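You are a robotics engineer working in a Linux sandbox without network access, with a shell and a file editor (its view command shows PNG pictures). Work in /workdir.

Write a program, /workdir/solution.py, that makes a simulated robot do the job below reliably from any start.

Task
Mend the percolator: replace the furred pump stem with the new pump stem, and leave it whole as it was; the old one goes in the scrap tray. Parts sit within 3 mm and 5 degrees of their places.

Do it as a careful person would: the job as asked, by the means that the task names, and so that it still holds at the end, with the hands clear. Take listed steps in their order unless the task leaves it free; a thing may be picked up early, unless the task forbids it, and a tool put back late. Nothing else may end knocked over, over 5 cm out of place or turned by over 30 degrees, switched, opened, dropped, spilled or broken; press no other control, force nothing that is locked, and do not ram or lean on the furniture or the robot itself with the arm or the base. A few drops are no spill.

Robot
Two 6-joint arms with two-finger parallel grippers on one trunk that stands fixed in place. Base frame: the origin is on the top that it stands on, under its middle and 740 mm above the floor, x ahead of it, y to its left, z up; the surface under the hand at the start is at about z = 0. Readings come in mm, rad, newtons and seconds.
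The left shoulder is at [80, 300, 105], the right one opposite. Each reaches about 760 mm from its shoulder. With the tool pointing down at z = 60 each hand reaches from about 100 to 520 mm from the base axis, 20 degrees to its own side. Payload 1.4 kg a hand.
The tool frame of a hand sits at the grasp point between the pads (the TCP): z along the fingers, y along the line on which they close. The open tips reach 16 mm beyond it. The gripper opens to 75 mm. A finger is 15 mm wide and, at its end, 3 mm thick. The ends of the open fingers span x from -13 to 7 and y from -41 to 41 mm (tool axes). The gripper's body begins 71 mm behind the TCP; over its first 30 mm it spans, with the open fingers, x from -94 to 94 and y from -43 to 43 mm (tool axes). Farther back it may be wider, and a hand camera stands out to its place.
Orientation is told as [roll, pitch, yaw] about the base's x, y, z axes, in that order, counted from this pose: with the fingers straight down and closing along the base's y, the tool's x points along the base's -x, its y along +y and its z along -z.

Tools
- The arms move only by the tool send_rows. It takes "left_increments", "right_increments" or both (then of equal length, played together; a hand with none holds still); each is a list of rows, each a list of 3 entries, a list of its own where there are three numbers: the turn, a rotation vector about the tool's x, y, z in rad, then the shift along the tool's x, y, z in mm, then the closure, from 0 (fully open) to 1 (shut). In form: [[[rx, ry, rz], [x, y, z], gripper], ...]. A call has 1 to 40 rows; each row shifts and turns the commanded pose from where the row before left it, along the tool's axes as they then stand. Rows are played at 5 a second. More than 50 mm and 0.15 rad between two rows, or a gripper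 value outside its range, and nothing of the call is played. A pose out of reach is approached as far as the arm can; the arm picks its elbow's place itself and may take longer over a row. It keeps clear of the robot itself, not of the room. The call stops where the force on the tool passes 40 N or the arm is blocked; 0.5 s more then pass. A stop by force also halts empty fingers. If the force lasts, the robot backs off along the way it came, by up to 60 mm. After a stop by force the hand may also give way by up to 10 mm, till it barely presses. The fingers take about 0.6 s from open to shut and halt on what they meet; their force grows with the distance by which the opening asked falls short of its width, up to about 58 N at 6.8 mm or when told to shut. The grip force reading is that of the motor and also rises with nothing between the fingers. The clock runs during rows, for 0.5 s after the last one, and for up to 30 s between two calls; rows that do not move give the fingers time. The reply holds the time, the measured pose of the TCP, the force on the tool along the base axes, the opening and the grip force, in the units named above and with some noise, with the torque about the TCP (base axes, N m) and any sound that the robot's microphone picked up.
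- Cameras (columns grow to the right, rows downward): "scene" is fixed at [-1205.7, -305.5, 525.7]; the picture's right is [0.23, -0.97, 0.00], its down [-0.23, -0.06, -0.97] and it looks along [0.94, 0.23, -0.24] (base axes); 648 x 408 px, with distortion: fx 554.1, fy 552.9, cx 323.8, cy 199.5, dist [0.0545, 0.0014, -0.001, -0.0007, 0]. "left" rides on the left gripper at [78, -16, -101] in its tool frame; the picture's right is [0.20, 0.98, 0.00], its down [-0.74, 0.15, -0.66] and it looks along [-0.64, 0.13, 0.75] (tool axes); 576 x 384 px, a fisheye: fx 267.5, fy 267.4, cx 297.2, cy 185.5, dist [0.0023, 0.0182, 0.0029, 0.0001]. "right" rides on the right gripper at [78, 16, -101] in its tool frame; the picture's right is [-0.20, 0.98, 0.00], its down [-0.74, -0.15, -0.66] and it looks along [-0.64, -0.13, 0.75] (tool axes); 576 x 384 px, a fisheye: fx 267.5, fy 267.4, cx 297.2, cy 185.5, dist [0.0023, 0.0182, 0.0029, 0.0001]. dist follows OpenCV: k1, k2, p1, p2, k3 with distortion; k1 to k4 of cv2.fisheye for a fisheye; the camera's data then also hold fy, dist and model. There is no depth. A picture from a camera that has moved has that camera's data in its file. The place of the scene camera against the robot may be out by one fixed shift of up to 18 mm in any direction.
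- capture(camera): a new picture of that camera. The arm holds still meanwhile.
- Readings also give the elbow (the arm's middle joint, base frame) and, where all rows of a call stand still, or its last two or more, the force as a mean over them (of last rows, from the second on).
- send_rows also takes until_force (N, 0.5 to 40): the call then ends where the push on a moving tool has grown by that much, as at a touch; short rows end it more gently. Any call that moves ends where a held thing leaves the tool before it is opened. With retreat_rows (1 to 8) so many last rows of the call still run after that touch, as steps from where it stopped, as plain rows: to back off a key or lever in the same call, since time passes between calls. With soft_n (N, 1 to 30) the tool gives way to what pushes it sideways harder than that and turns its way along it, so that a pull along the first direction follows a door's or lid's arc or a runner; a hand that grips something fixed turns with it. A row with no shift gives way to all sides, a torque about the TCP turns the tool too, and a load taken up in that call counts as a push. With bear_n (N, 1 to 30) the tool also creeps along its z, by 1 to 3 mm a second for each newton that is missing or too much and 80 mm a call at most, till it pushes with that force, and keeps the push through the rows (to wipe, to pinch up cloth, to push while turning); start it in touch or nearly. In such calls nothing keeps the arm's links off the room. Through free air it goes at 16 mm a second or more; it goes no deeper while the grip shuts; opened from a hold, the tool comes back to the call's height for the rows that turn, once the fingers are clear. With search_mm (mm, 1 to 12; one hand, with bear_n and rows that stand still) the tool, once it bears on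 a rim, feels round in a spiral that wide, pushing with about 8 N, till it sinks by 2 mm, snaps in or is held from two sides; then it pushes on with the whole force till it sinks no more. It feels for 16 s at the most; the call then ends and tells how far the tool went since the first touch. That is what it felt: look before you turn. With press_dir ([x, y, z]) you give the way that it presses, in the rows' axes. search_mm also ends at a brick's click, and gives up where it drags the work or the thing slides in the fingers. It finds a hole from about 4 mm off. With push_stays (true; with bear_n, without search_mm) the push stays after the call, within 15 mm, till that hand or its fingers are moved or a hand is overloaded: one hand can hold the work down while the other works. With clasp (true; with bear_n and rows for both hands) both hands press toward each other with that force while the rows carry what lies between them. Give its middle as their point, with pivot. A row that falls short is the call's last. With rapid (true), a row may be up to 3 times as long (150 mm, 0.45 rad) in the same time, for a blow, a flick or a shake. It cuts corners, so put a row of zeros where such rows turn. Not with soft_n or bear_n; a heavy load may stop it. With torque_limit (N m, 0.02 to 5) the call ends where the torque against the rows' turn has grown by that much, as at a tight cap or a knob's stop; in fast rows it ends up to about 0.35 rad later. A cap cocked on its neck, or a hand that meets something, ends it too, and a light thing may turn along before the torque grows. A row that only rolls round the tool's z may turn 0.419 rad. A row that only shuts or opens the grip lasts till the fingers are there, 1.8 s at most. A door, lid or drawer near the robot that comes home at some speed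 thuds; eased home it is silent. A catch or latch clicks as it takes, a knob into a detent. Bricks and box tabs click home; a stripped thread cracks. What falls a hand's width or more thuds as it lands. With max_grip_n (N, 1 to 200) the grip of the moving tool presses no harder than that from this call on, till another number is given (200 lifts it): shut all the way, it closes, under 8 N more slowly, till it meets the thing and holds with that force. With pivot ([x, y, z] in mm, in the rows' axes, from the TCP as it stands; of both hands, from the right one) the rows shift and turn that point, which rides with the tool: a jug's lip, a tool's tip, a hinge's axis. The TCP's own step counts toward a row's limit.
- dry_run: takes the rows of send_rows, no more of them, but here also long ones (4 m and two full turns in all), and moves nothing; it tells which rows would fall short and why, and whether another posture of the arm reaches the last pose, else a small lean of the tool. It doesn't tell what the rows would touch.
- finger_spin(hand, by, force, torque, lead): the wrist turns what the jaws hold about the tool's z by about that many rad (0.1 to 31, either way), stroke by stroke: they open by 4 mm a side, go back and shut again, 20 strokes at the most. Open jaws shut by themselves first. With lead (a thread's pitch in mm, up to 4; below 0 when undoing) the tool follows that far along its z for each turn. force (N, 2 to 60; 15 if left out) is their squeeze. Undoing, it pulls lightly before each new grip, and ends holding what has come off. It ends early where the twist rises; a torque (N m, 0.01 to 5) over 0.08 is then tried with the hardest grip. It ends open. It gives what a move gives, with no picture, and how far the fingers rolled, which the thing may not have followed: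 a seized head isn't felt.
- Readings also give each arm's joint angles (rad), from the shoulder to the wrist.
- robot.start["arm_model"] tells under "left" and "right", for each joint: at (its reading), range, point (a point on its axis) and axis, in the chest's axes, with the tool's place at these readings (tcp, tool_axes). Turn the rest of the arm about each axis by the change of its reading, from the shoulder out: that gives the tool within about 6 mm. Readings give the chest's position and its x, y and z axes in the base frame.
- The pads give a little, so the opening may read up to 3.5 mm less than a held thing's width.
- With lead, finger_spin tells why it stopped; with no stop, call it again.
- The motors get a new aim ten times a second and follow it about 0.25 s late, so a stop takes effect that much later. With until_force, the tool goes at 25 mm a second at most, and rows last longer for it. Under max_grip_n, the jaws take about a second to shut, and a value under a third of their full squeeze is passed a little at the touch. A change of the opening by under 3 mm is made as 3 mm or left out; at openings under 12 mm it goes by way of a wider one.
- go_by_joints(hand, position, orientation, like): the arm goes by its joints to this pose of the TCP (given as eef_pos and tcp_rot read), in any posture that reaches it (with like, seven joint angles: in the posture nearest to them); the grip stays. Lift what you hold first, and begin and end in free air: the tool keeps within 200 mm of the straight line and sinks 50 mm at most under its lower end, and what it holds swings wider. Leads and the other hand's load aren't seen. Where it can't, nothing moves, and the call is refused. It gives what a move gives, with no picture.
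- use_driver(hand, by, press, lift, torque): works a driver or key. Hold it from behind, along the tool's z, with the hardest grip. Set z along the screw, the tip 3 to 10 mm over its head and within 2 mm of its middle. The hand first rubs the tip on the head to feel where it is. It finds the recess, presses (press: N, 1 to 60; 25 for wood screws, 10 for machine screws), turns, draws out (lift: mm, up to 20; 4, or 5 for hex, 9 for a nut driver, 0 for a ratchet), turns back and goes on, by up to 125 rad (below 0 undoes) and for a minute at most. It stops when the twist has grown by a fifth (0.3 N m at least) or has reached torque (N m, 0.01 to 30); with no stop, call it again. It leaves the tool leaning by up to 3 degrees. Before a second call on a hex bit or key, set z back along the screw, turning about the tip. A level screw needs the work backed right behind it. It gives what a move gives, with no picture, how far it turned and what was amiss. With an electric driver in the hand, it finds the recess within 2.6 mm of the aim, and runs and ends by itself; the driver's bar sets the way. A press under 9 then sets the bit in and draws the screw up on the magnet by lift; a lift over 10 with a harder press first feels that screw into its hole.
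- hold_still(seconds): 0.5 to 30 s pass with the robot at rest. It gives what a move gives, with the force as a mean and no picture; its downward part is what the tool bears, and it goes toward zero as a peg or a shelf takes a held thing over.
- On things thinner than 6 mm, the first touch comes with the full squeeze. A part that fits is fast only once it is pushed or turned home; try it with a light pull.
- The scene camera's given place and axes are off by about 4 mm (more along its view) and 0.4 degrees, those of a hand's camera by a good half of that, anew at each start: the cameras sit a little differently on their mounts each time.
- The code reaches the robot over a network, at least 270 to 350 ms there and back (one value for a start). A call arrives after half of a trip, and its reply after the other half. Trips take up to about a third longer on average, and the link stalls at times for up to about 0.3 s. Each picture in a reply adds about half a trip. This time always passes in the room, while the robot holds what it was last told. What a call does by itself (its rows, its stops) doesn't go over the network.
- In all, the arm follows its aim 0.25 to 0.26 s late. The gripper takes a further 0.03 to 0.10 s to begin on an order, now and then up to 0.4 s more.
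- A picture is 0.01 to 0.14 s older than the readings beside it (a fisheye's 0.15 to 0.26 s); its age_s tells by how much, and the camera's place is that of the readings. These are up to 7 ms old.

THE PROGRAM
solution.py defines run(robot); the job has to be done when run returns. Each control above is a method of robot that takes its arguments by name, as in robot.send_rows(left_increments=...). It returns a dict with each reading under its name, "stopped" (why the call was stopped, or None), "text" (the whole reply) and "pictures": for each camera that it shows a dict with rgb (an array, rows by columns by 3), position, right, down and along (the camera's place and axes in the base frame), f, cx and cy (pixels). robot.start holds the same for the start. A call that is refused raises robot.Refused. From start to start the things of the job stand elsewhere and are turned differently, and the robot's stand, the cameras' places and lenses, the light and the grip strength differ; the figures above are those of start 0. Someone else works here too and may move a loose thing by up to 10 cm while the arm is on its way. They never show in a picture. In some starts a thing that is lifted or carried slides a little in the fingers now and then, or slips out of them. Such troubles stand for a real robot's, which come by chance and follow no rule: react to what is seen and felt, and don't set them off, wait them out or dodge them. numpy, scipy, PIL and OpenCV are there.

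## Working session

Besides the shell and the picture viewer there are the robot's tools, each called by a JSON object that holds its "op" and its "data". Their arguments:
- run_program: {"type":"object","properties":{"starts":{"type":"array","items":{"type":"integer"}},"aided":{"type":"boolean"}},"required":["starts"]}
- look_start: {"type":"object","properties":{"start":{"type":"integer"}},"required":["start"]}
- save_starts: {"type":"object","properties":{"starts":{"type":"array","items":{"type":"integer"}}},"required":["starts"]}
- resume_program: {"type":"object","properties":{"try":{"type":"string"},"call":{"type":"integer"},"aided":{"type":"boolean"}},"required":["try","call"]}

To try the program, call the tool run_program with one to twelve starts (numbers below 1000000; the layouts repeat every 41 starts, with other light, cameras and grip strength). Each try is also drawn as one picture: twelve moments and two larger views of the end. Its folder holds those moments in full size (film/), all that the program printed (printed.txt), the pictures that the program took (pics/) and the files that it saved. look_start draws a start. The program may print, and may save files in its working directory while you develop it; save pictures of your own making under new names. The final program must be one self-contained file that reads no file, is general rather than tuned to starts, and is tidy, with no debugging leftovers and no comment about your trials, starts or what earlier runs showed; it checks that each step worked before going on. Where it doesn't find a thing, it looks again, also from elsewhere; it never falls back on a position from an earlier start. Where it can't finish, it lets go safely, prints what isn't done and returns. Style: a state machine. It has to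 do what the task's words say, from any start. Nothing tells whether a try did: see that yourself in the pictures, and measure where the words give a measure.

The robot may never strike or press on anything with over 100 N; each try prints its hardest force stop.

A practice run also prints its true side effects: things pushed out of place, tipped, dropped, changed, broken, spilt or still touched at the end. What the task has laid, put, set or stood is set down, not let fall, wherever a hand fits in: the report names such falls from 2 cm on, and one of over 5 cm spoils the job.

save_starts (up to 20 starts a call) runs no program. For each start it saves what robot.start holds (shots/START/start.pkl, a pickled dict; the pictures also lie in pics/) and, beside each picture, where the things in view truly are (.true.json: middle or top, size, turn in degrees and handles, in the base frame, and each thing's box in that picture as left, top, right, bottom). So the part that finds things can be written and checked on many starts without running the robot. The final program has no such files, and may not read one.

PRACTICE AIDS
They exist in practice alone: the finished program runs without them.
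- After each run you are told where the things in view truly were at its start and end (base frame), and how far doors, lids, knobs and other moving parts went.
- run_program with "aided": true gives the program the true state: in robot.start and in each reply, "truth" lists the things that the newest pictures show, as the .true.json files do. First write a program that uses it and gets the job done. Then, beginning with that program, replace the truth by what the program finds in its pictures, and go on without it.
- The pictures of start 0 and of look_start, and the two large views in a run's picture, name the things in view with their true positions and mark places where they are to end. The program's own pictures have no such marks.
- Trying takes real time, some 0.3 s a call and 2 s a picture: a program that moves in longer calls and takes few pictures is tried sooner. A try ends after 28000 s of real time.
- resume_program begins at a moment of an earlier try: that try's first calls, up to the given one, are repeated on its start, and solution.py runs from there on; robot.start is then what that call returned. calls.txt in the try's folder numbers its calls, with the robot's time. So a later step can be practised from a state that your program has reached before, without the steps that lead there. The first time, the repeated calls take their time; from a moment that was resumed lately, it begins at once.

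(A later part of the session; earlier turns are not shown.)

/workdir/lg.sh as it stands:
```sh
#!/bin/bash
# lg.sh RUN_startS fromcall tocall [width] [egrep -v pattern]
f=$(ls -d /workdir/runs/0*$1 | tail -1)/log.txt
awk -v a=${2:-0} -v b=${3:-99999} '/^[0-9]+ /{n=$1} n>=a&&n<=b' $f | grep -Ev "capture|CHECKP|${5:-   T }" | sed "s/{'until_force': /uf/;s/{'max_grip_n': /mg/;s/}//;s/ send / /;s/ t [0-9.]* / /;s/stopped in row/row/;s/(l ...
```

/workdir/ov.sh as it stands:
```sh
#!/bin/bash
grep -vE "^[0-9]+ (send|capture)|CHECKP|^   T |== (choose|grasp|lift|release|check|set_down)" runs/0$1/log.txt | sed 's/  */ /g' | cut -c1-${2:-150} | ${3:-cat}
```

```bash
cd /workdir && ./ov.sh 41_start74 170 | grep -vE "REL|feel short" | head -120
```

```text
== survey call 0
 cal 1193 0.41 [ 0. 0.4 -0. -0.6 -0.9 1.7] [-1.6 4. 5.9]
 cal 886 0.31 [ 0. 0.3 0.2 3. 0.7 -0. ] [14.2 2.2 3.2]
== level call 44
 search_s LID [298.5 112.8 122.1] lean [0. 0.] q 0.78 err [-0.5 0.8 3.1] tilt 0
 search_s LID [300.6 111.9 121.1] lean [0. 0.] q 0.75 err [ 1.6 -0.1 2.1] tilt 0
 fit_stan LID [298.6 113.2 121.8] lean [0.3 0.2] q 0.79 err [-0.4 1.2 2.8] tilt 0
 fit_stan LID [298.6 112.4 121.9] lean [0.4 0.2] q 0.79 err [-0.4 0.4 2.9] tilt 0
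 fit_stan LID [299.1 112.4 120.9] lean [0.2 0.1] q 0.76 err [0.1 0.4 1.9] tilt 0
 fit_stan LID [298. 114.9 122.1] lean [ 0.4 -0. ] q 0.78 err [-1. 2.9 3.1] tilt 0
 fit_stan LID [300.2 112.7 121.1] lean [0.3 0. ] q 0.69 err [1.2 0.7 2.1] tilt 0
 fit_stan LID [300.2 110.6 121.8] lean [ 0.4 -0. ] q 0.76 err [ 1.2 -1.4 2.8] tilt 0
 fit_stan LID [299.9 110.8 122.1] lean [ 0.3 -0. ] q 0.83 err [ 0.9 -1.2 3.1] tilt 0
 fit_stan LID [301.2 112.6 120.4] lean [ 0.2 -0.1] q 0.64 err [2.2 0.6 1.4] tilt 0
 fit_stan LID [297.7 106. 124.6] lean [ 0. -0.] q 0.72 err [-1.3 -6. 5.6] tilt 0
 search_s STEM [113.7 -57.8 0.7] lean [0. 0.] q 0.81 err [-1.3 -2.8 0.7] tilt 0
 search_s STEM [114.3 -51.8 2.4] lean [0. 0.] q 0.82 err [-0.7 3.2 2.4] tilt 0
 fit_stan STEM [113.9 -56.3 1.4] lean [0.7 0.2] q 0.90 err [-1.1 -1.3 1.4] tilt 0
 fit_stan STEM [113.6 -57.4 1.1] lean [0.6 0.1] q 0.77 err [-1.4 -2.4 1.1] tilt 0
 fit_stan STEM [108.6 -59.6 0.2] lean [ 0.5 -0.1] q 0.78 err [-6.4 -4.6 0.2] tilt 0
 fit_stan STEM [111.4 -57.8 1.4] lean [0.4 0. ] q 0.86 err [-3.6 -2.8 1.4] tilt 0
 fit_stan STEM [115.3 -52.3 3.2] lean [ 0.6 -0.3] q 0.83 err [0.3 2.7 3.2] tilt 0
 fit_stan STEM [114.2 -53.9 4.6] lean [ 0.7 -0.2] q 0.86 err [-0.8 1.1 4.6] tilt 0
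 fit_stan STEM [111.5 -51.6 3.2] lean [0.7 0.3] q 0.79 err [-3.5 3.4 3.2] tilt 0
== locate call 44
 search_s LID [299.4 113.3 118. ] lean [0. 0.] q 0.78 err [ 0.4 1.3 -1. ] tilt 0
 handle 255.0 dark 0.86 err -0.0
 search_s STEM [114.3 -53.9 -0.8] lean [0. 0.] q 0.84 err [-0.7 1.1 -0.8] tilt 0
== reach_handle call 44 left lid -> [257.8 491.1 0. ] pitch 25 swings [0. 0.]
 search_s LID [298.9 111. 115.9] lean [0. 0.] q 0.82 err [-0.1 -1. -3.1] tilt 0
 handle 267.2 dark 0.01 err 12.2
== take_handle call 48
 search_s LID [299.9 114.2 118.1] lean [0. 0.] q 0.80 err [ 0.9 2.2 -0.9] tilt 0
 fit_stan LID [299.3 113.7 117.5] lean [0.3 0.2] q 0.79 err [ 0.3 1.7 -1.5] tilt 0
 fit_held LID [298.8 114.6 152.5] lean [ 0.7 -0. ] q 0.70 err [ 0.8 1.6 -1.5] tilt 0
!! set_down Slipped('something slipped from the left hand')
== recover call 67
== seek call 69
 sight lid reach 450 [330.1 407. 22.1] yaw 0 lean 0 | true ([332.0, 406.0, 24.0], 0)
 sight lid reach 30 [329.6 406.5 19.5] yaw 0 lean 0 | true ([332.0, 406.0, 24.0], 0)
== approach call 75 left spreader plate -> [229.3 516.8 0. ] pitch 30 swings [0. 0.]
 search_s POT [297.4 114.3 -2.2] lean [0. 0.] q 0.92 err [-0.2 1.5 -2.2] tilt 0
 fit_stan SPREADER [295.3 116. 115.2] lean [0.3 0.3] q 0.79 err [-2.7 3. 0.2] tilt 0
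 fit_held SPREADER [297. 116.6 150.4] lean [ 0.2 -0.2] q 0.79 err [-0. 3.6 0.4] tilt 1
 fit_held SPREADER [228.7 516.3 45.7] lean [ 0.1 -0.1] q 0.81 err [-1.3 -0.7 1.7] tilt 1
 search_s SPREADER [227.8 516.9 3.1] lean [0. 0.] q 0.88 err [-3.2 -0.1 3.1] tilt 0
== approach call 92 left basket -> [369.2 278.5 0. ] pitch 30 swings [0. 0.]
 search_s POT [297.7 114.6 -2. ] lean [0. 0.] q 0.88 err [ 0.2 1.8 -2. ] tilt 0
 fit_stan BASKET [296.4 114.6 73.6] lean [0.1 0.3] q 0.65 err [-0.6 1.6 -1.4] tilt 0
 fit_held BASKET [295.8 115.7 150.3] lean [ 0.8 -0.8] q 0.73 err [-0.2 2.7 -0.7] tilt 1
 fit_held BASKET [370. 279. 45.6] lean [-0.4 -0.3] q 0.77 err [-1. 2. -2.4] tilt 1
 search_s BASKET [369.9 279.5 -3. ] lean [0. 0.] q 0.72 err [-1.1 1.5 -3. ] tilt 0
== approach call 110 left furred stem -> [367.4 523.5 0. ] pitch 35 swings [0. 0.]
 search_s POT [297.6 114.9 -2.1] lean [0. 0.] q 0.92 err [ 0.1 2.1 -2.1] tilt 0
 fit_stan POT [296. 114.9 -2. ] lean [0.6 0.1] q 0.81 err [-1.5 2.1 -2. ] tilt 0
 fit_stan STEM [295.1 115.3 2. ] lean [0.6 0.1] q 0.67 err [-2.9 2.3 -2. ] tilt 0
 fit_held STEM [296.7 114.2 132.9] lean [-1.3 0.5] q 0.82 err [ 1.7 2.2 -1.1] tilt 1
 fit_held STEM [368.9 521.4 44. ] lean [0.2 0.3] q 0.85 err [-0.1 -0.6 -4. ] tilt 1
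 search_s STEM [365.2 522.3 -1.7] lean [0. 0.] q 0.85 err [-2.8 0.3 -1.7] tilt 0
== approach call 127 left spring -> new stem pitch 35 swings [0. 0.]
 search_s STEM [365.2 522.3 -1.9] lean [0. 0.] q 0.84 err [-2.8 0.3 -1.9] tilt 0
 fit_stan STEM [366.9 523.5 -3.9] lean [ 0.6 -0.3] q 0.80 err [-1.1 1.5 -3.9] tilt 0
 fit_stan STEM [366.7 523.1 -4.3] lean [-0.6 -1.9] q 0.87 err [-1.3 1.1 -4.3] tilt 0
 OFF furred stem [1.5 1.3 0. ]
== align call 143
 fit_stan STEM [113.5 -53. 0.3] lean [0.9 1.1] q 0.82 err [-1.5 2. 0.3] tilt 0
== seat call 147
 fit_stan STEM [116.9 -56.4 0.7] lean [0.8 0.4] q 0.86 err [-1.1 1.6 0.7] tilt 0
 OFF new stem [-1.1 0.7 0. ]
 search_s STEM [117.6 -58.1 -1.6] lean [0. 0.] q 0.80 err [-0.4 -0.1 -1.6] tilt 0
== approach call 161 left new stem -> pot pitch 35 swings [0. 0.]
 search_s STEM [117.7 -57.8 -1.6] lean [0. 0.] q 0.79 err [-0.3 0.2 -1.6] tilt 0
 fit_stan STEM [116.1 -57.2 -1.2] lean [0.8 0.2] q 0.80 err [-1.9 0.8 -1.2] tilt 0
 fit_held STEM [116.2 -55.8 35.4] lean [-0.2 0.6] q 0.85 err [0.2 2.2 1.4] tilt 1
== align call 171
 fit_held STEM [312.6 194.9 136.7] lean [ 0.1 -0.1] q 0.79 err [ 2.6 1.9 -2.3] tilt 1
 fit_stan POT [296.7 116.8 -1.4] lean [ 1.1 -0.4] q 0.87 err [-0.9 4. -1.4] tilt 0
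== seat call 175
 search_s POT [297.7 115.2 -2. ] lean [0. 0.] q 0.92 err [ 0.1 2.4 -2. ] tilt 0
 fit_stan STEM [298. 115.8 2.1] lean [0.2 0.5] q 0.55 err [-2. 2.8 -1.9] tilt 0
== approach call 185 left basket -> new stem pitch 30 swings [0. 0.]
 search_s BASKET [369.5 278.2 -2.9] lean [0. 0.] q 0.69 err [-1.5 0.2 -2.9] tilt 0
 fit_stan BASKET [369.2 278.5 -3.1] lean [0.3 0. ] q 0.77 err [-1.8 0.5 -3.1] tilt 0
 fit_held BASKET [369.4 277.6 32. ] lean [ 1.2 -0.2] q 0.71 err [-1.6 1.6 -3. ] tilt 0
== align call 195
 fit_held BASKET [218. 67.6 159.3] lean [-0.2 -0.3] q 0.80 err [1. 2.6 1.3] tilt 1
 fit_stan POT [295.3 114.6 -1.4] lean [1. 0.1] q 0.69 err [-2.3 1.8 -1.4] tilt 0
 fit_stan STEM [298.7 112.1 2.5] lean [-0.5 1.7] q 0.50 err [-1.3 -0.9 -1.5] tilt 0
== seat call 199
 search_s POT [298.3 115.1 -2. ] lean [0. 0.] q 0.90 err [ 0.7 2.3 -2. ] tilt 0
 fit_stan BASKET [299.3 115.7 75. ] lean [-0.9 0.9] q 0.61 err [-0.7 3.7 -0. ] tilt 0
== approach call 207 left spreader plate -> new stem pitch 30 swings [0. 0.]
 search_s SPREADER [229.2 515.8 2.8] lean [0. 0.] q 0.87 err [-1.8 -1.2 2.8] tilt 0
 fit_stan SPREADER [229.3 516. 1.1] lean [ 0.3 -0.4] q 0.81 err [-1.7 -1. 1.1] tilt 0
 fit_held SPREADER [228.2 514.8 34.6] lean [ 0.6 -0.3] q 0.82 err [-1.8 -0.2 1.6] tilt 0
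== align call 217
 fit_held SPREADER [215.8 69.4 164.9] lean [ 0.4 -0.5] q 0.79 err [-1.2 4.4 1.9] tilt 1
 fit_stan POT [296.2 115.7 -1.6] lean [ 0.8 -0.1] q 0.76 err [-1.3 2.9 -1.6] tilt 0
 fit_stan STEM [298.1 114.1 2.3] lean [0.1 1. ] q 0.45 err [-1.9 1.1 -1.7] tilt 0
== seat call 221
 search_s POT [298.2 115.4 -1.8] lean [0. 0.] q 0.90 err [ 0.7 2.6 -1.8] tilt 0
 fit_stan SPREADER [298.6 117.3 116.9] lean [0.9 0.1] q 0.79 err [-1.4 4.3 1.9] tilt 0
== approach call 230 left lid -> pot pitch 25 swings [-15. 0.]
 search_s LID [329.8 407.2 -1.2] lean [0. 0.] q 0.82 err [-2.2 1.2 -1.2] tilt 0
 fit_stan LID [320.7 405.2 -0.7] lean [0. 0.] q 0.11 err [-31.3 75.2 -0.7] tilt 0
 search_s LID [347.4 369.8 0.4] lean [0. 0.] q 0.13 err [-4.6 39.8 0.4] tilt 0
!! grasp Moved("the lid isn't where it was")
== recover call 234
== approach call 235 left lid -> pot pitch 35 swings [0. 0.]
 search_s LID [349.8 332.1 -1.9] lean [0. 0.] q 0.78 err [-2.2 2.1 -1.9] tilt 0
== approach call 237 left lid -> pot pitch 25 swings [0. 0.]
 search_s LID [349.8 331.4 -1.5] lean [0. 0.] q 0.81 err [-2.2 1.4 -1.5] tilt 0
 fit_stan LID [349.8 331. -2.6] lean [ 0.4 -0.1] q 0.78 err [-2.2 1. -2.6] tilt 0
 fit_held LID [348.5 331.2 31.8] lean [1.1 0.1] q 0.79 err [-1.5 1.2 -2.2] tilt 0
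== align call 250
 fit_held LID [210.8 61. 163. ] lean [ 0. -0.] q 0.82 err [0.8 3. 1. ] tilt 1
 fit_stan POT [296.8 114.4 -1.8] lean [0.7 0.2] q 0.71 err [-0.8 1.6 -1.8] tilt 0
== seat call 254
 fit_held LID [302.1 113.2 122.4] lean [-1.1 0.4] q 0.71 err [ 0.1 2.2 -0.6] tilt 1
== press_lid call 264
```

```bash
cd /workdir && ./lg.sh 41_start74 254 345 210 "fit_stan|fit_held|search_s" | cut -c1-230 | head -120
```

```text
== seat call 254
   REL lid out -0.9 side 0.1 pitch 25 nudge 0
255 l 11  [297.0,116.1,194.5] F [-1.2,0.9,-1.0] w 28.6 36.7
256 l 1  [300.3,116.5,196.0] F [-0.1,0.6,-0.5] w 28.6 37.0
257 l 1  [300.4,116.5,196.0] F [-0.6,0.4,-0.2] w 28.6 36.9
258 l 1  [299.6,116.2,196.3] F [0.5,-0.2,0.6] w 28.6 36.3
259 l 3 uf5 [298.5,117.4,187.1] F [1.3,-1.1,-0.4] w 28.6 36.5
260 l 1  [299.7,116.3,186.2] F [-1.0,-0.5,-0.6] w 28.6 37.1
261 l 1  [299.5,116.3,186.4] F [0.9,-0.6,0.9] w 28.6 37.5
262 l 18 uf3 [300.3,115.6,166.9] F [0.5,0.7,0.2] w 28.6 37.3 row 13 TOUCH
263 l 8 uf3 [300.2,114.8,166.6] F [-1.2,1.8,2.3] w 28.6 37.6 row 3 TOUCH
   feel short 14.2
== press_lid call 264
265 l 9 uf22 [302.3,113.7,163.2] F [-3.8,2.6,6.5] w 28.8 37.0 row 9 TOUCH
   feel short 14.3
266 l 11 uf31 [310.5,107.5,153.0] F [-6.8,4.8,24.5] w 28.8 37.7
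   ?? command off 4.1 deg,lag [4.8 0.9 1. ]
267 l 3  [314.7,103.0,159.4] F [-3.3,2.1,10.9] w 28.8 37.1
   ?? command off 1.7 deg,lag [4.8 0.9 1. ]
== release call 267
268 l 2  [314.4,102.1,157.0] F [-1.7,0.5,5.8] w 52.6 0.1
   ?? command off 1.5 deg,lag [4.8 0.9 1. ]
269 l 5  [311.7,105.3,194.2] F [-0.5,0.0,-0.1] w 52.8 0.0
== check call 269
270 l 3  [299.9,132.2,214.4] F [-1.3,0.2,-1.2] w 74.6 0.1
272 l 6  [230.1,186.9,215.7] F [-0.1,0.1,0.4] w 74.6 0.0
274 l 5  [170.4,232.9,242.3] F [0.6,-0.5,-0.7] w 74.6 0.1
276 l 28  [241.8,532.8,224.3] F [-0.4,-0.6,-1.3] w 74.6 0.1
277 r 40  [361.7,-0.1,235.2] F [1.7,0.8,1.1] w 74.6 0.0
278 r 6  [287.4,81.9,233.4] F [-0.3,-1.6,-0.6] w 74.6 0.2
280 r 4  [247.6,17.0,260.4] F [0.7,0.6,-0.2] w 74.6 0.0
282 r 4  [210.8,-43.8,262.8] F [1.4,0.5,0.3] w 74.6 0.1
!!  check Trouble("the lid isn't to be seen")
   T percopot [313.0,95.0] [0.0,125.0] t0 | newstem [316.0,101.0] [4.0,141.0] t0 | percolid [317.0,100.0] [117.0,174.0] t5 | scraptray [350.0,-150.0] [0.0,28.0] t0 | spreaplat [317.0,101.0] [115.0,130.0] t0 | f
== recover call 283
   T percopot [313.0,95.0] [0.0,125.0] t0 | newstem [316.0,101.0] [4.0,141.0] t0 | percolid [317.0,100.0] [117.0,174.0] t5 | scraptray [350.0,-150.0] [0.0,28.0] t0 | spreaplat [317.0,101.0] [115.0,130.0] t0 | f
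== choose call 283
== reach_handle call 283 left lid -> [197.5 538.3   0. ] pitch 25  swings [-15.   0.]
284 r 8  [284.9,87.1,232.2] F [-0.7,-1.8,-1.7] w 74.6 0.0
286 r 4  [247.6,21.2,260.0] F [0.4,1.0,0.9] w 74.6 0.0
288 r 4  [211.5,-41.2,262.4] F [0.5,-0.2,1.1] w 74.6 0.0
290 r 28  [240.0,-548.3,231.3] F [-1.5,1.3,-1.0] w 74.6 0.2
291 l 22  [298.8,131.3,217.2] F [-0.1,0.1,-1.0] w 74.6 0.0
293 l 6  [229.1,188.3,215.0] F [0.2,0.0,1.2] w 74.6 0.0
   ?? command off 0.4 deg,lag [2.6 5.  2.7]
295 l 5  [169.4,235.8,243.6] F [-0.1,0.4,0.9] w 74.6 0.1
   ?? command off 0.5 deg,lag [2.5 5.1 3.2]
!!  reach_handle Trouble("the lid isn't to be seen")
   T percopot [313.0,95.0] [0.0,125.0] t0 | newstem [316.0,101.0] [4.0,141.0] t0 | percolid [317.0,100.0] [117.0,174.0] t5 | scraptray [350.0,-150.0] [0.0,28.0] t0 | spreaplat [317.0,101.0] [115.0,130.0] t0 | f
== recover call 296
   T percopot [313.0,95.0] [0.0,125.0] t0 | newstem [316.0,101.0] [4.0,141.0] t0 | percolid [317.0,100.0] [117.0,174.0] t5 | scraptray [350.0,-150.0] [0.0,28.0] t0 | spreaplat [317.0,101.0] [115.0,130.0] t0 | f
== choose call 296
== reach_handle call 296 left lid -> [197.5 538.3   0. ] pitch 25  swings [15.  0.]
297 l 28  [240.5,533.7,224.4] F [-0.3,-0.7,-1.3] w 74.6 0.2
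   ?? command off 0.8 deg,lag [2.5 4.4 3.5]
298 r 40  [360.5,2.7,231.4] F [0.5,0.9,1.5] w 74.6 0.0
299 r 6  [286.1,86.4,230.6] F [1.1,1.1,1.6] w 74.6 0.1
301 r 4  [247.5,21.5,262.1] F [-0.8,0.3,0.8] w 74.6 0.0
303 r 4  [210.5,-42.8,263.0] F [-0.2,-0.1,0.2] w 74.6 0.0
305 r 28  [241.8,-548.2,231.0] F [0.6,-0.4,0.8] w 74.6 0.1
306 l 22  [298.0,133.5,216.0] F [-1.0,-0.2,-1.0] w 74.6 0.1
308 l 6  [229.9,188.5,214.8] F [0.5,0.9,-0.1] w 74.6 0.1
   ?? command off 0.5 deg,lag [3.1 4.3 3.1]
310 l 5  [170.8,233.9,243.5] F [-0.3,-0.8,-1.1] w 74.6 0.0
   ?? command off 0.7 deg,lag [2.6 4.3 3.7]
   T percopot [313.0,95.0] [0.0,125.0] t0 | newstem [316.0,101.0] [4.0,141.0] t0 | percolid [317.0,100.0] [117.0,174.0] t5 | scraptray [350.0,-150.0] [0.0,28.0] t0 | spreaplat [317.0,101.0] [115.0,130.0] t0 | f
== choose call 311
== reach_handle call 311 left lid -> [197.5 538.3   0. ] pitch 25  swings [15.  0.]
312 l 28  [241.3,532.1,223.9] F [-1.0,-0.2,-1.5] w 74.6 0.2
   ?? command off 0.5 deg,lag [2.  4.6 4.1]
313 r 40  [359.7,10.0,232.9] F [-1.3,-1.7,-1.6] w 74.6 0.0
314 r 5  [297.6,81.3,231.7] F [1.0,0.9,0.6] w 74.6 0.1
316 r 4  [259.3,18.0,260.3] F [1.1,1.0,0.3] w 74.6 0.0
   handle 254.5 dark 0.30 err -1.5
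318 r 8  [270.6,-33.9,133.3] F [0.6,0.6,1.0] w 44.9 0.0
== take_handle call 318
319 l 23  [314.0,114.2,217.3] F [1.3,-0.8,1.3] w 74.6 0.1
   ?? command off 0.5 deg,lag [2.  4.9 3.3]
321 r 6 uf6 [279.9,2.6,109.5] F [-1.1,-0.2,-0.1] w 44.9 0.0
322 r 4 mg30 [279.9,3.1,109.6] F [0.2,-0.5,0.1] w 14.9 29.4
== grasp call 322
323 l 4  [315.9,103.2,197.8] F [0.6,-1.0,1.3] w 74.6 0.1
   ?? command off 0.5 deg,lag [2.5 4.6 3.5]
325 l 1  [315.1,102.7,198.6] F [-0.1,0.0,0.4] w 52.8 0.0
   ?? command off 0.5 deg,lag [3.2 4.5 3.6]
326 l 6 uf5 [315.7,102.8,163.8] F [-0.4,-0.6,-0.3] w 52.8 0.0
   ?? command off 0.6 deg,lag [3.2 4.5 3.6]
327 l 4 mg40 [316.1,102.9,164.0] F [1.0,0.4,-0.1] w 28.3 36.2
   ?? command off 0.7 deg,lag [3.2 4.5 3.6]
== lift call 327
328 l 6 uf25 [315.7,102.4,199.0] F [-0.5,1.4,-1.6] w 28.3 35.6
   ?? command off 0.7 deg,lag [3.2 4.5 3.6]
330 r 2  [280.2,3.2,109.6] F [-0.3,-1.1,0.2] w 43.9 0.0
331 r 4  [270.1,-35.6,132.3] F [1.1,0.3,0.3] w 43.9 0.1
332 r 33  [240.6,-547.9,233.0] F [-0.5,-1.4,0.6] w 43.9 0.0
== set_down call 332
333 l 33  [246.2,333.4,231.7] F [-0.1,0.3,0.0] w 0.0 9.3 heard: thud row 16 the held thing left the tool; the commanded pose is now the measured one
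!!  set_down Slipped('something slipped from the left hand')
   T percopot [313.0,95.0] [0.0,125.0] t0 | newstem [316.0,101.0] [4.0,141.0] t0 | percolid [242.0,299.0] [0.0,47.0] t0 | scraptray [350.0,-150.0] [0.0,28.0] t0 | spreaplat [317.0,101.0] [115.0,130.0] t0 | furr
== recover call 333
334 l 2  [246.2,333.5,231.7] F [0.0,-0.6,-0.1] w 52.6 0.1
   T percopot [313.0,95.0] [0.0,125.0] t0 | newstem [316.0,101.0] [4.0,141.0] t0 | percolid [242.0,299.0] [0.0,47.0] t0 | scraptray [350.0,-150.0] [0.0,28.0] t0 | spreaplat [317.0,101.0] [115.0,130.0] t0 | furr
== choose call 334
== seek call 334
335 l 4  [208.2,342.5,185.3] F [0.3,-0.2,0.8] w 74.6 0.1
   sight lid reach 450 [240.4 300.7  23.8] yaw 0 lean 0 | true ([242.0,299.0,24.0],0)
337 l 2  [213.4,315.6,185.5] F [0.9,0.9,0.4] w 74.6 0.0
339 l 18  [241.2,533.3,221.9] F [-0.6,-0.1,-1.9] w 74.6 0.1
340 r 40  [362.6,-8.2,211.0] F [0.2,0.3,0.7] w 74.9 0.0
341 r 12  [194.7,138.8,204.4] F [-0.1,0.5,0.7] w 74.9 0.1
   sight lid reach 30 [240.2 295.3  21.4] yaw 0 lean 0 | true ([242.0,299.0,24.0],0)
   T percopot [313.0,95.0] [0.0,125.0] t0 | newstem [316.0,101.0] [4.0,141.0] t0 | percolid [242.0,299.0] [0.0,47.0] t0 | scraptray [350.0,-150.0] [0.0,28.0] t0 | spreaplat [317.0,101.0] [115.0,130.0] t0 | furr
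== choose call 342
== approach call 342 right lid -> pot pitch 45  swings [0. 0.]
343 r 2  [205.4,172.6,203.2] F [-0.9,-2.4,-1.1] w 74.9 0.1
   ?? command off 0.5 deg,lag [-3.7  4.8 -2.1]
== grasp call 344
345 r 9  [225.7,303.9,97.3] F [0.2,-1.5,-0.2] w 74.9 0.1
   ?? command off 0.5 deg,lag [-3.8  5.3 -2.9]
```

```bash
cd /workdir && cat > t_pot.py <<'E'
import glob,re,sys,numpy as np
for f in sorted(glob.glob('runs/0*/log.txt')):
    n=int(f[5:8])
    if n<int(sys.argv[1]): continue
    L=open(f).read().split('\n')
    if not L[0].startswith('== survey'): continue
    last=None;what='';out=[];rel='';press=[];inp=False;pre=''
    for i,l in enumerate(L):
        if l.startswith(('== approach','== reach_handle')): what=' '.join(l.split()[5:6])+('+' if '-> pot' in l else ''); 
        m=re.search(r'percopot \[([-\d.]+), ([-\d.]+)\]',l)
        if m:
            p=np.array([float(m[1]),float(m[2])])
            if last is not None and np.hypot(*(p-last))>3.5: out.append(f'{what}:{np.hypot(*(p-last)):.0f}')
            last=p
        if 'REL lid' in l: rel=' '.join(l.split()[3:8:2])
        if l.startswith('== press_lid'):
            s=''
            for k in L[i+1:i+12]:
                if k.startswith('== '): break
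                m=re.search(r"force': (\d+).* F \[(.*?)\]",k)
                if m: s+=f" uf{m[1]} F[{m[2]}]"+(' SNAP' if 'snap' in k else '')
            press.append(f'({rel}){s or " presnap"}')
    print(f[5:-8],' '.join(out),'|',' ; '.join(press))
E
python t_pot.py 23 | cut -c1-200
```

```text
023_start0 lid:9 basket:4 | 
023_start6  | 
023_start8  | 
024_start13  | 
024_start2 lid+:9 lid+:150 lid+:365 | 
024_start22 lid:9 | 
024_start26  | 
024_start3 lid:4 lid+:12 lid+:99 lid+:67 lid+:94 lid+:30 lid+:65 lid+:231 | 
024_start30  | 
025_start1  | (1.5 -0.2 25) uf22 F[-5.7, 2.0, 20.8] SNAP
025_start10  | (3.4 0.4 25) uf22 F[-5.8, 2.8, 20.2] SNAP
025_start11 lid:9 | 
025_start12  | (3.0 2.2 25) uf22 F[-1.4, 1.5, 3.9] SNAP
025_start14 lid:5 | (-1.2 -0.3 25) uf22 F[-1.4, 1.1, 2.8] SNAP
025_start15  | 
025_start16  | 
025_start17  | (2.1 -1.9 25) uf22 F[-4.0, 1.8, 10.1] SNAP
025_start4  | (3.0 2.5 25) uf22 F[-3.4, 2.8, 8.1] SNAP
025_start5  | (1.4 2.9 25) uf22 F[-2.3, 0.6, 1.0] SNAP
025_start7  | (1.1 0.7 25) uf22 F[-3.8, 3.4, 9.6] SNAP
025_start9  | (1.0 1.6 25) uf22 F[-3.7, 2.5, 9.2] SNAP
026_start15  | 
026_start18  | 
026_start19  | 
026_start20  | 
026_start21  | 
026_start23  | 
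027_start15 lid+:20 | (6.0 3.2 25) uf22 F[-5.4, 2.5, 9.6] uf34 F[-8.0, 5.2, 28.3]
027_start18 lid:4 | (-0.8 -1.3 25) uf22 F[-2.9, 2.8, 9.1] SNAP
027_start19  | 
027_start20  | (1.7 1.2 25) uf22 F[-3.3, 1.7, 10.0] SNAP
027_start21 lid:16 | (-0.3 0.7 25) uf22 F[-2.6, 5.1, 20.3] SNAP
027_start23  | (1.1 2.2 25) uf22 F[-3.9, 3.1, 8.4] SNAP
027_start24  | (1.5 2.1 25) uf22 F[-3.7, 1.7, 8.7] SNAP
027_start25  | (-0.1 1.0 25) uf22 F[-3.7, 1.7, 7.6] SNAP
027_start27 lid:18 lid:7 | (1.3 -0.5 25) uf22 F[-4.4, 2.1, 8.7] SNAP
027_start28  | (0.5 4.2 25) uf22 F[-3.1, 3.6, 8.7] SNAP
027_start29 spreader:4 spreader:11 | (-1.8 1.0 25) uf22 F[-1.5, 6.2, 20.4] SNAP
027_start31  | (1.3 0.2 25) uf22 F[-5.9, 1.0, 19.5] SNAP
031_start15  | (3.7 0.6 25) uf22 F[-3.7, 2.8, 8.2] SNAP
031_start18 lid:4 | (0.4 1.3 25) uf22 F[-2.8, 1.9, 7.9] SNAP
031_start21 lid:5 | (0.2 0.8 25) uf22 F[-2.5, 5.1, 18.9] SNAP
031_start27 lid:7 | (0.1 -1.1 25) uf22 F[-5.1, 2.1, 9.8] SNAP
031_start32 lid:5 | (-0.5 0.2 25) uf22 F[-4.2, 2.6, 9.1] SNAP
031_start33  | 
031_start34  | (2.1 0.3 25) uf22 F[-4.5, 2.4, 9.1] SNAP
031_start35  | 
031_start36 lid:4 | (0.4 2.7 25) uf22 F[-3.7, 2.2, 9.7] SNAP
031_start37  | (5.4 2.6 25) uf22 F[-4.2, 4.0, 10.0] SNAP
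031_start38 lid:4 | (1.7 1.3 25) uf22 F[-1.4, 3.5, 9.1] SNAP
031_start40 lid:4 | (0.5 2.0 25) uf22 F[-3.6, 3.0, 8.2] SNAP
041_start44 lid:4 | (-2.8 -1.9 25) uf22 F[-2.6, 3.0, 9.2] SNAP
041_start66  | 
041_start68 lid:10 | (0.8 0.3 25) uf22 F[-4.5, 1.8, 9.0] SNAP
041_start74 lid+:21 lid+:18 | (-0.9 0.1 25) uf22 F[-3.8, 2.6, 6.5] uf31 F[-6.8, 4.8, 24.5] ; (-0.1 -0.7 45) uf22 F[-1.9, -3.3, 10.0] uf31 F[-2.6, -4.6, 12.2] ; (-0.3 -1.1 25) uf22 F[-2.3, 0.8, 1.4] SN
```

View /workdir/runs/040_start44/film.png

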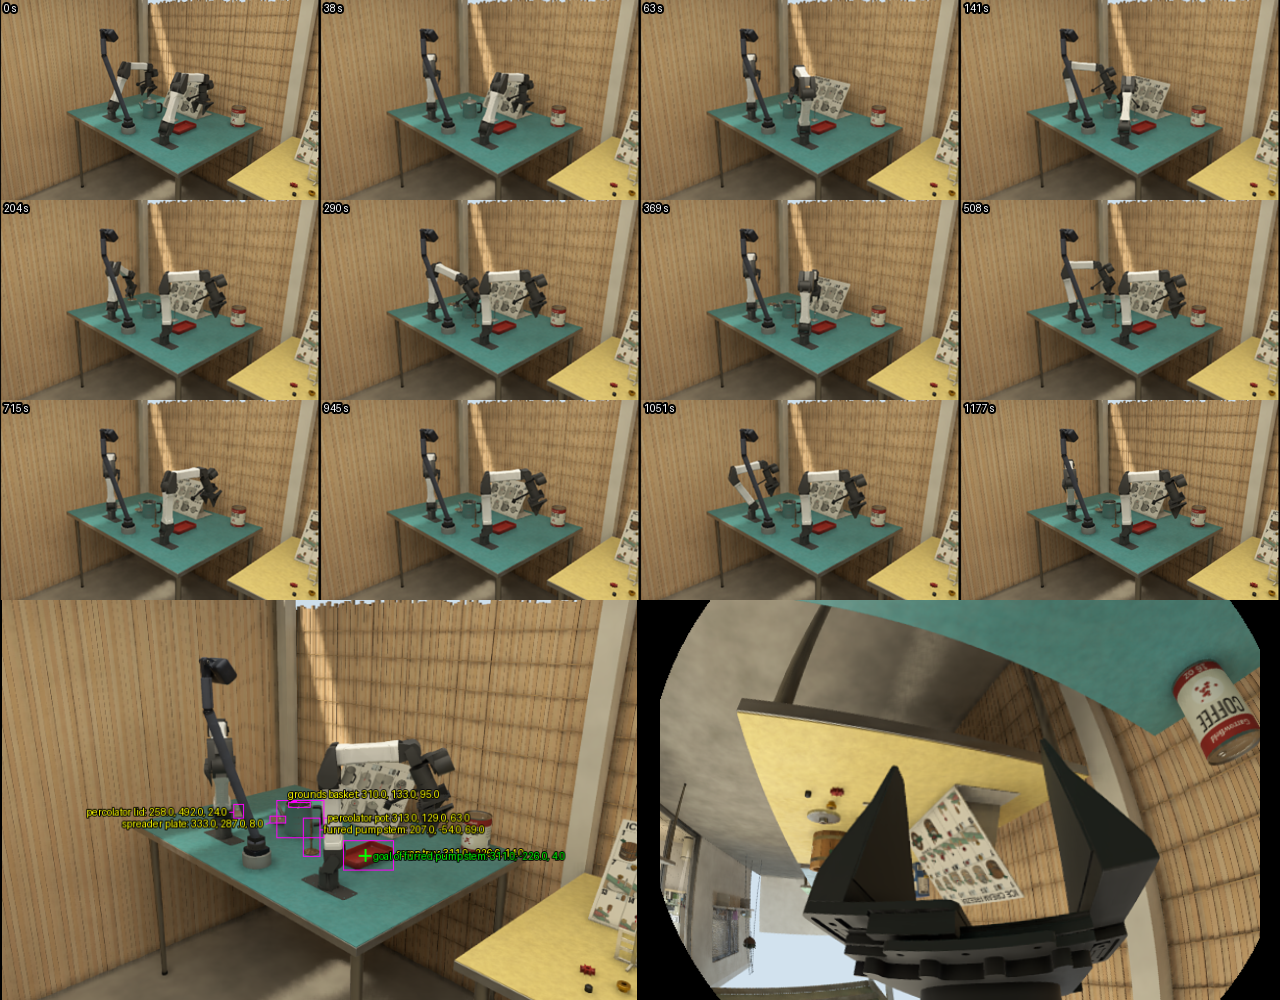

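```bash
cd /workdir && ls runs/040_start44/pics | grep png | tail -50 | tr '\n' ' '; echo; ls runs/040_start66/pics | grep png | sed -n 20,60p | tr '\n' ' '; echo;  ls runs/040_start68/pics | grep png | sed -n 20,60p | tr '\n' ' '; cat vf.py | head -40
```

```text
368_left.png 370_left.png 374_right.png 378_left.png 381_left.png 383_left.png 385_left.png 387_left.png 389_left.png 391_left.png 393_left.png 395_left.png 397_left.png 399_left.png 404_right.png 408_left.png 410_left.png 415_right.png 419_left.png 421_left.png 425_right.png 430_left.png 432_left.png 434_left.png 436_left.png 438_left.png 440_left.png 442_left.png 444_left.png 447_left.png 449_left.png 451_left.png 453_left.png 455_left.png 459_right.png 463_left.png 466_left.png 468_left.png 472_right.png 477_right.png 482_left.png 484_left.png 486_left.png 488_left.png 490_left.png 493_right.png 496_left.png 498_left.png 501_left.png 503_left.png 
046_right.png 049_right.png 051_right.png 054_right.png 060_right.png 064_left.png 070_left.png 076_left.png 085_left.png 092_left.png 094_left.png 097_left.png 105_left.png 107_left.png 114_left.png 117_left.png 119_left.png 125_left.png 127_left.png 134_left.png 136_left.png 139_left.png 147_left.png 149_left.png 156_left.png 158_left.png 160_left.png 162_left.png 172_left.png 174_left.png 177_left.png 179_left.png 192_left.png 194_left.png 205_left.png 211_left.png 213_left.png 215_left.png 222_left.png 224_left.png 226_left.png 
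046_right.png 049_right.png 051_right.png 054_right.png 060_right.png 064_left.png 071_left.png 083_right.png 087_left.png 092_left.png 100_left.png 102_left.png 105_left.png 108_left.png 110_left.png 112_left.png 115_left.png 121_right.png 123_right.png 127_left.png 129_left.png 131_left.png 134_left.png 139_right.png 141_right.png 145_left.png 150_right.png 153_left.png 158_left.png 163_left.png 169_left.png 175_left.png 178_left.png 180_left.png 185_left.png 187_left.png 194_left.png 196_left.png 198_left.png 205_left.png 207_left.png """vf.py RUN_startS cols zoom size call[:SHAPE] ... : pictures with the fits made on them -> v/m.png (zoom 0: whole picture)"""
import sys,glob,core
from dims import *
def fits(d):
    F=[];f=open(d+'/fits.pkl','rb')
    while True:
        try: F.append(pickle.load(f))
        except EOFError: return F
def rundir(r): return sorted(glob.glob('/workdir/runs/0*'+r))[-1]
if __name__=='__main__':
    k=float(sys.argv[3]);size=int(sys.argv[4]);O=[];L=[]
    for a in sys.argv[5:]:
        d=rundir(sys.argv[1])
        if '/' in a: r,a=a.split('/'); d=rundir(r)
        n,*w=a.split(':');p=load(f'{d}/p/{n}.pkl')
        items=[(getattr(core,s),pose) for c,_,s,pose,q in fits(d) if c==int(n)] if 'raw' not in w else []
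        if not size or not items:
            im=cv2.resize(np.ascontiguousarray(p.rgb[:,:,::-1]),None,fx=k,fy=k,interpolation=cv2.INTER_CUBIC)
            for i,(sh,pose) in enumerate(items):
                for u in p.project(pose.to_world(visible_edges(sh,pose,p,[])[0])): cv2.circle(im,tuple(((u+.5)*k*8-4).astype(int).tolist()),6,[(0,0,255),(0,255,255),(255,0,255)][i%3],-1,cv2.LINE_AA,3)
            im=np.ascontiguousarray(im[::-1,::-1])
            if size: c=np.array(im.shape[1::-1])*[.5,.68]; x,y=(c-size*k/2).astype(int); y=min(y,im.shape[0]-int(size*k)); im=im[y:y+int(size*k),x:x+int(size*k)]
            O.append(im)
        else:
            if w: items.sort(key=lambda it:it[0] is not getattr(core,w[0]))
            O.append(draw(p,items,int(k),size))
        L.append(a)
    montage(O,'v/m.png',int(sys.argv[2]),1,L)
```

```bash
cd /workdir && cat > vp.py <<'E'
"""vp.py RUN cols scale name... : raw program pictures (turned upright) -> v/m.png"""
import sys,glob,cv2,numpy as np
d=sorted(glob.glob('/workdir/runs/0*'+sys.argv[1]))[-1]; cols=int(sys.argv[2]); k=float(sys.argv[3]); O=[]
for n in sys.argv[4:]:
    f=glob.glob(f'{d}/pics/{int(n):03d}_*.png')[0]; im=cv2.resize(cv2.imread(f)[::-1,::-1],None,fx=k,fy=k,interpolation=cv2.INTER_CUBIC)
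    cv2.putText(im,f.split('/')[-1][:-4],(5,18),0,.6,(0,255,255),2); O.append(im)
while len(O)%cols: O.append(O[0]*0)
cv2.imwrite('/workdir/v/m.png',np.vstack([np.hstack(O[i:i+cols]) for i in range(0,len(O),cols)]))
E
ls runs/040_start44/pics | grep png | sed -n 75,112p | tr '\n' ' '; python vp.py 40_start44 3 0.8 368 370 378 430 432 434
```

```text
290_left.png 292_left.png 294_left.png 308_left.png 310_left.png 312_left.png 317_right.png 321_left.png 325_left.png 327_left.png 329_left.png 331_left.png 333_left.png 337_right.png 342_left.png 346_right.png 351_left.png 353_left.png 355_left.png 357_left.png 359_left.png 361_left.png 363_left.png 365_left.png 368_left.png 370_left.png 374_right.png 378_left.png 381_left.png 383_left.png 385_left.png 387_left.png 389_left.png 391_left.png 393_left.png 395_left.png 397_left.png 399_left.png 
```

View /workdir/v/m.png

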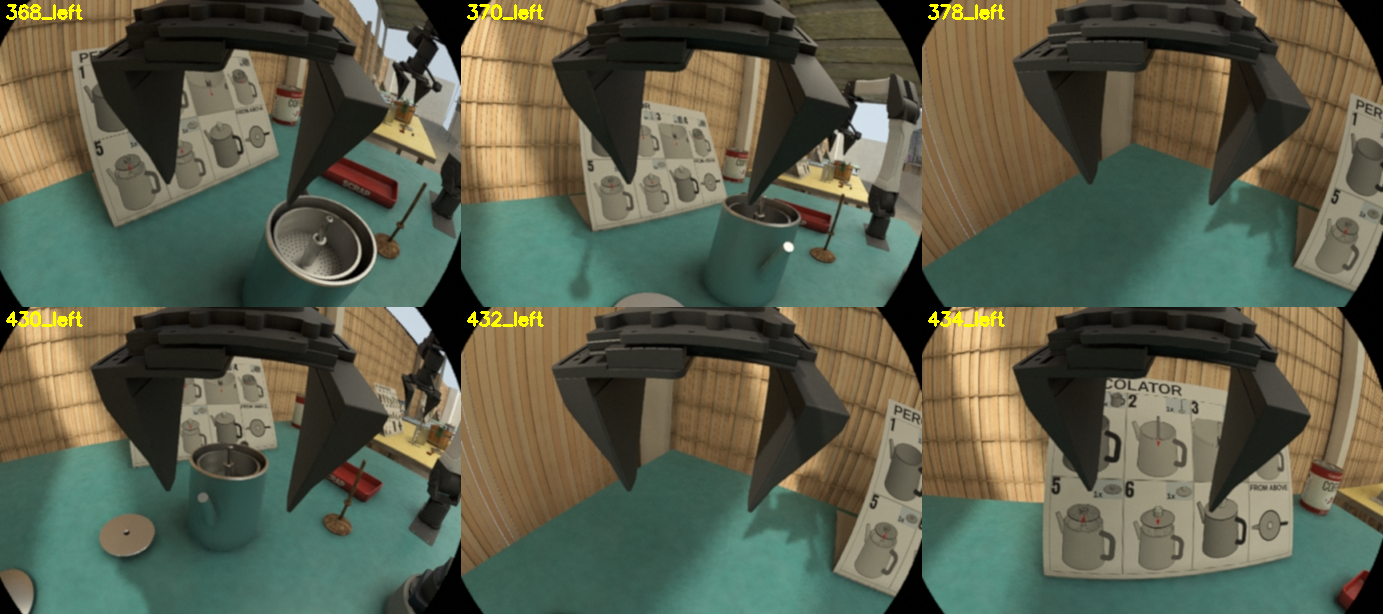

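```bash
cd /workdir && python vp.py 40_start44 3 0.8 308 310 312 317 321 325 && cp v/m.png v/a.png && python vp.py 40_start66 3 0.8 64 70 76 85 92 94 && cp v/m.png v/b.png; sed -n 44,110p runs/040_start68/calls.txt | tr '\n' ';' | cut -c1-1500; python vp.py 40_start68 3 0.8 60 64 71 83 87 92 100 102 105
```

```text
44 75.2 s send_rows;45 114.0 s send_rows;46 116.8 s send_rows;47 117.1 s capture;48 122.7 s send_rows;49 127.5 s send_rows;50 127.8 s capture;51 130.9 s send_rows;52 132.0 s send_rows;53 133.0 s send_rows;54 136.0 s send_rows;55 137.2 s send_rows;56 137.5 s capture;57 139.4 s send_rows;58 141.1 s send_rows;59 149.9 s send_rows;60 152.9 s send_rows;61 158.9 s send_rows;62 167.9 s send_rows;63 170.7 s send_rows;64 171.1 s capture;65 174.6 s send_rows;66 179.4 s send_rows;67 179.7 s capture;68 182.8 s send_rows;69 183.8 s send_rows;70 186.8 s send_rows;71 188.2 s send_rows;72 188.5 s capture;73 190.5 s send_rows;74 192.2 s send_rows;75 201.2 s send_rows;76 204.3 s send_rows;77 207.0 s send_rows;78 207.3 s capture;79 211.8 s send_rows;80 212.1 s capture;81 219.5 s send_rows;82 219.8 s capture;83 227.0 s send_rows;84 227.3 s capture;85 231.3 s send_rows;86 231.6 s capture;87 236.6 s send_rows;88 236.9 s capture;89 241.1 s send_rows;90 241.5 s capture;91 251.1 s send_rows;92 252.7 s send_rows;93 261.8 s send_rows;94 264.1 s send_rows;95 264.4 s capture;96 269.3 s send_rows;97 269.6 s capture;98 276.3 s send_rows;99 281.3 s send_rows;100 281.6 s capture;101 283.9 s send_rows;102 284.3 s capture;103 287.8 s send_rows;104 288.1 s capture;105 294.4 s send_rows;106 294.8 s capture;107 299.8 s send_rows;108 308.7 s send_rows;109 312.8 s send_rows;110 313.1 s capture;
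```

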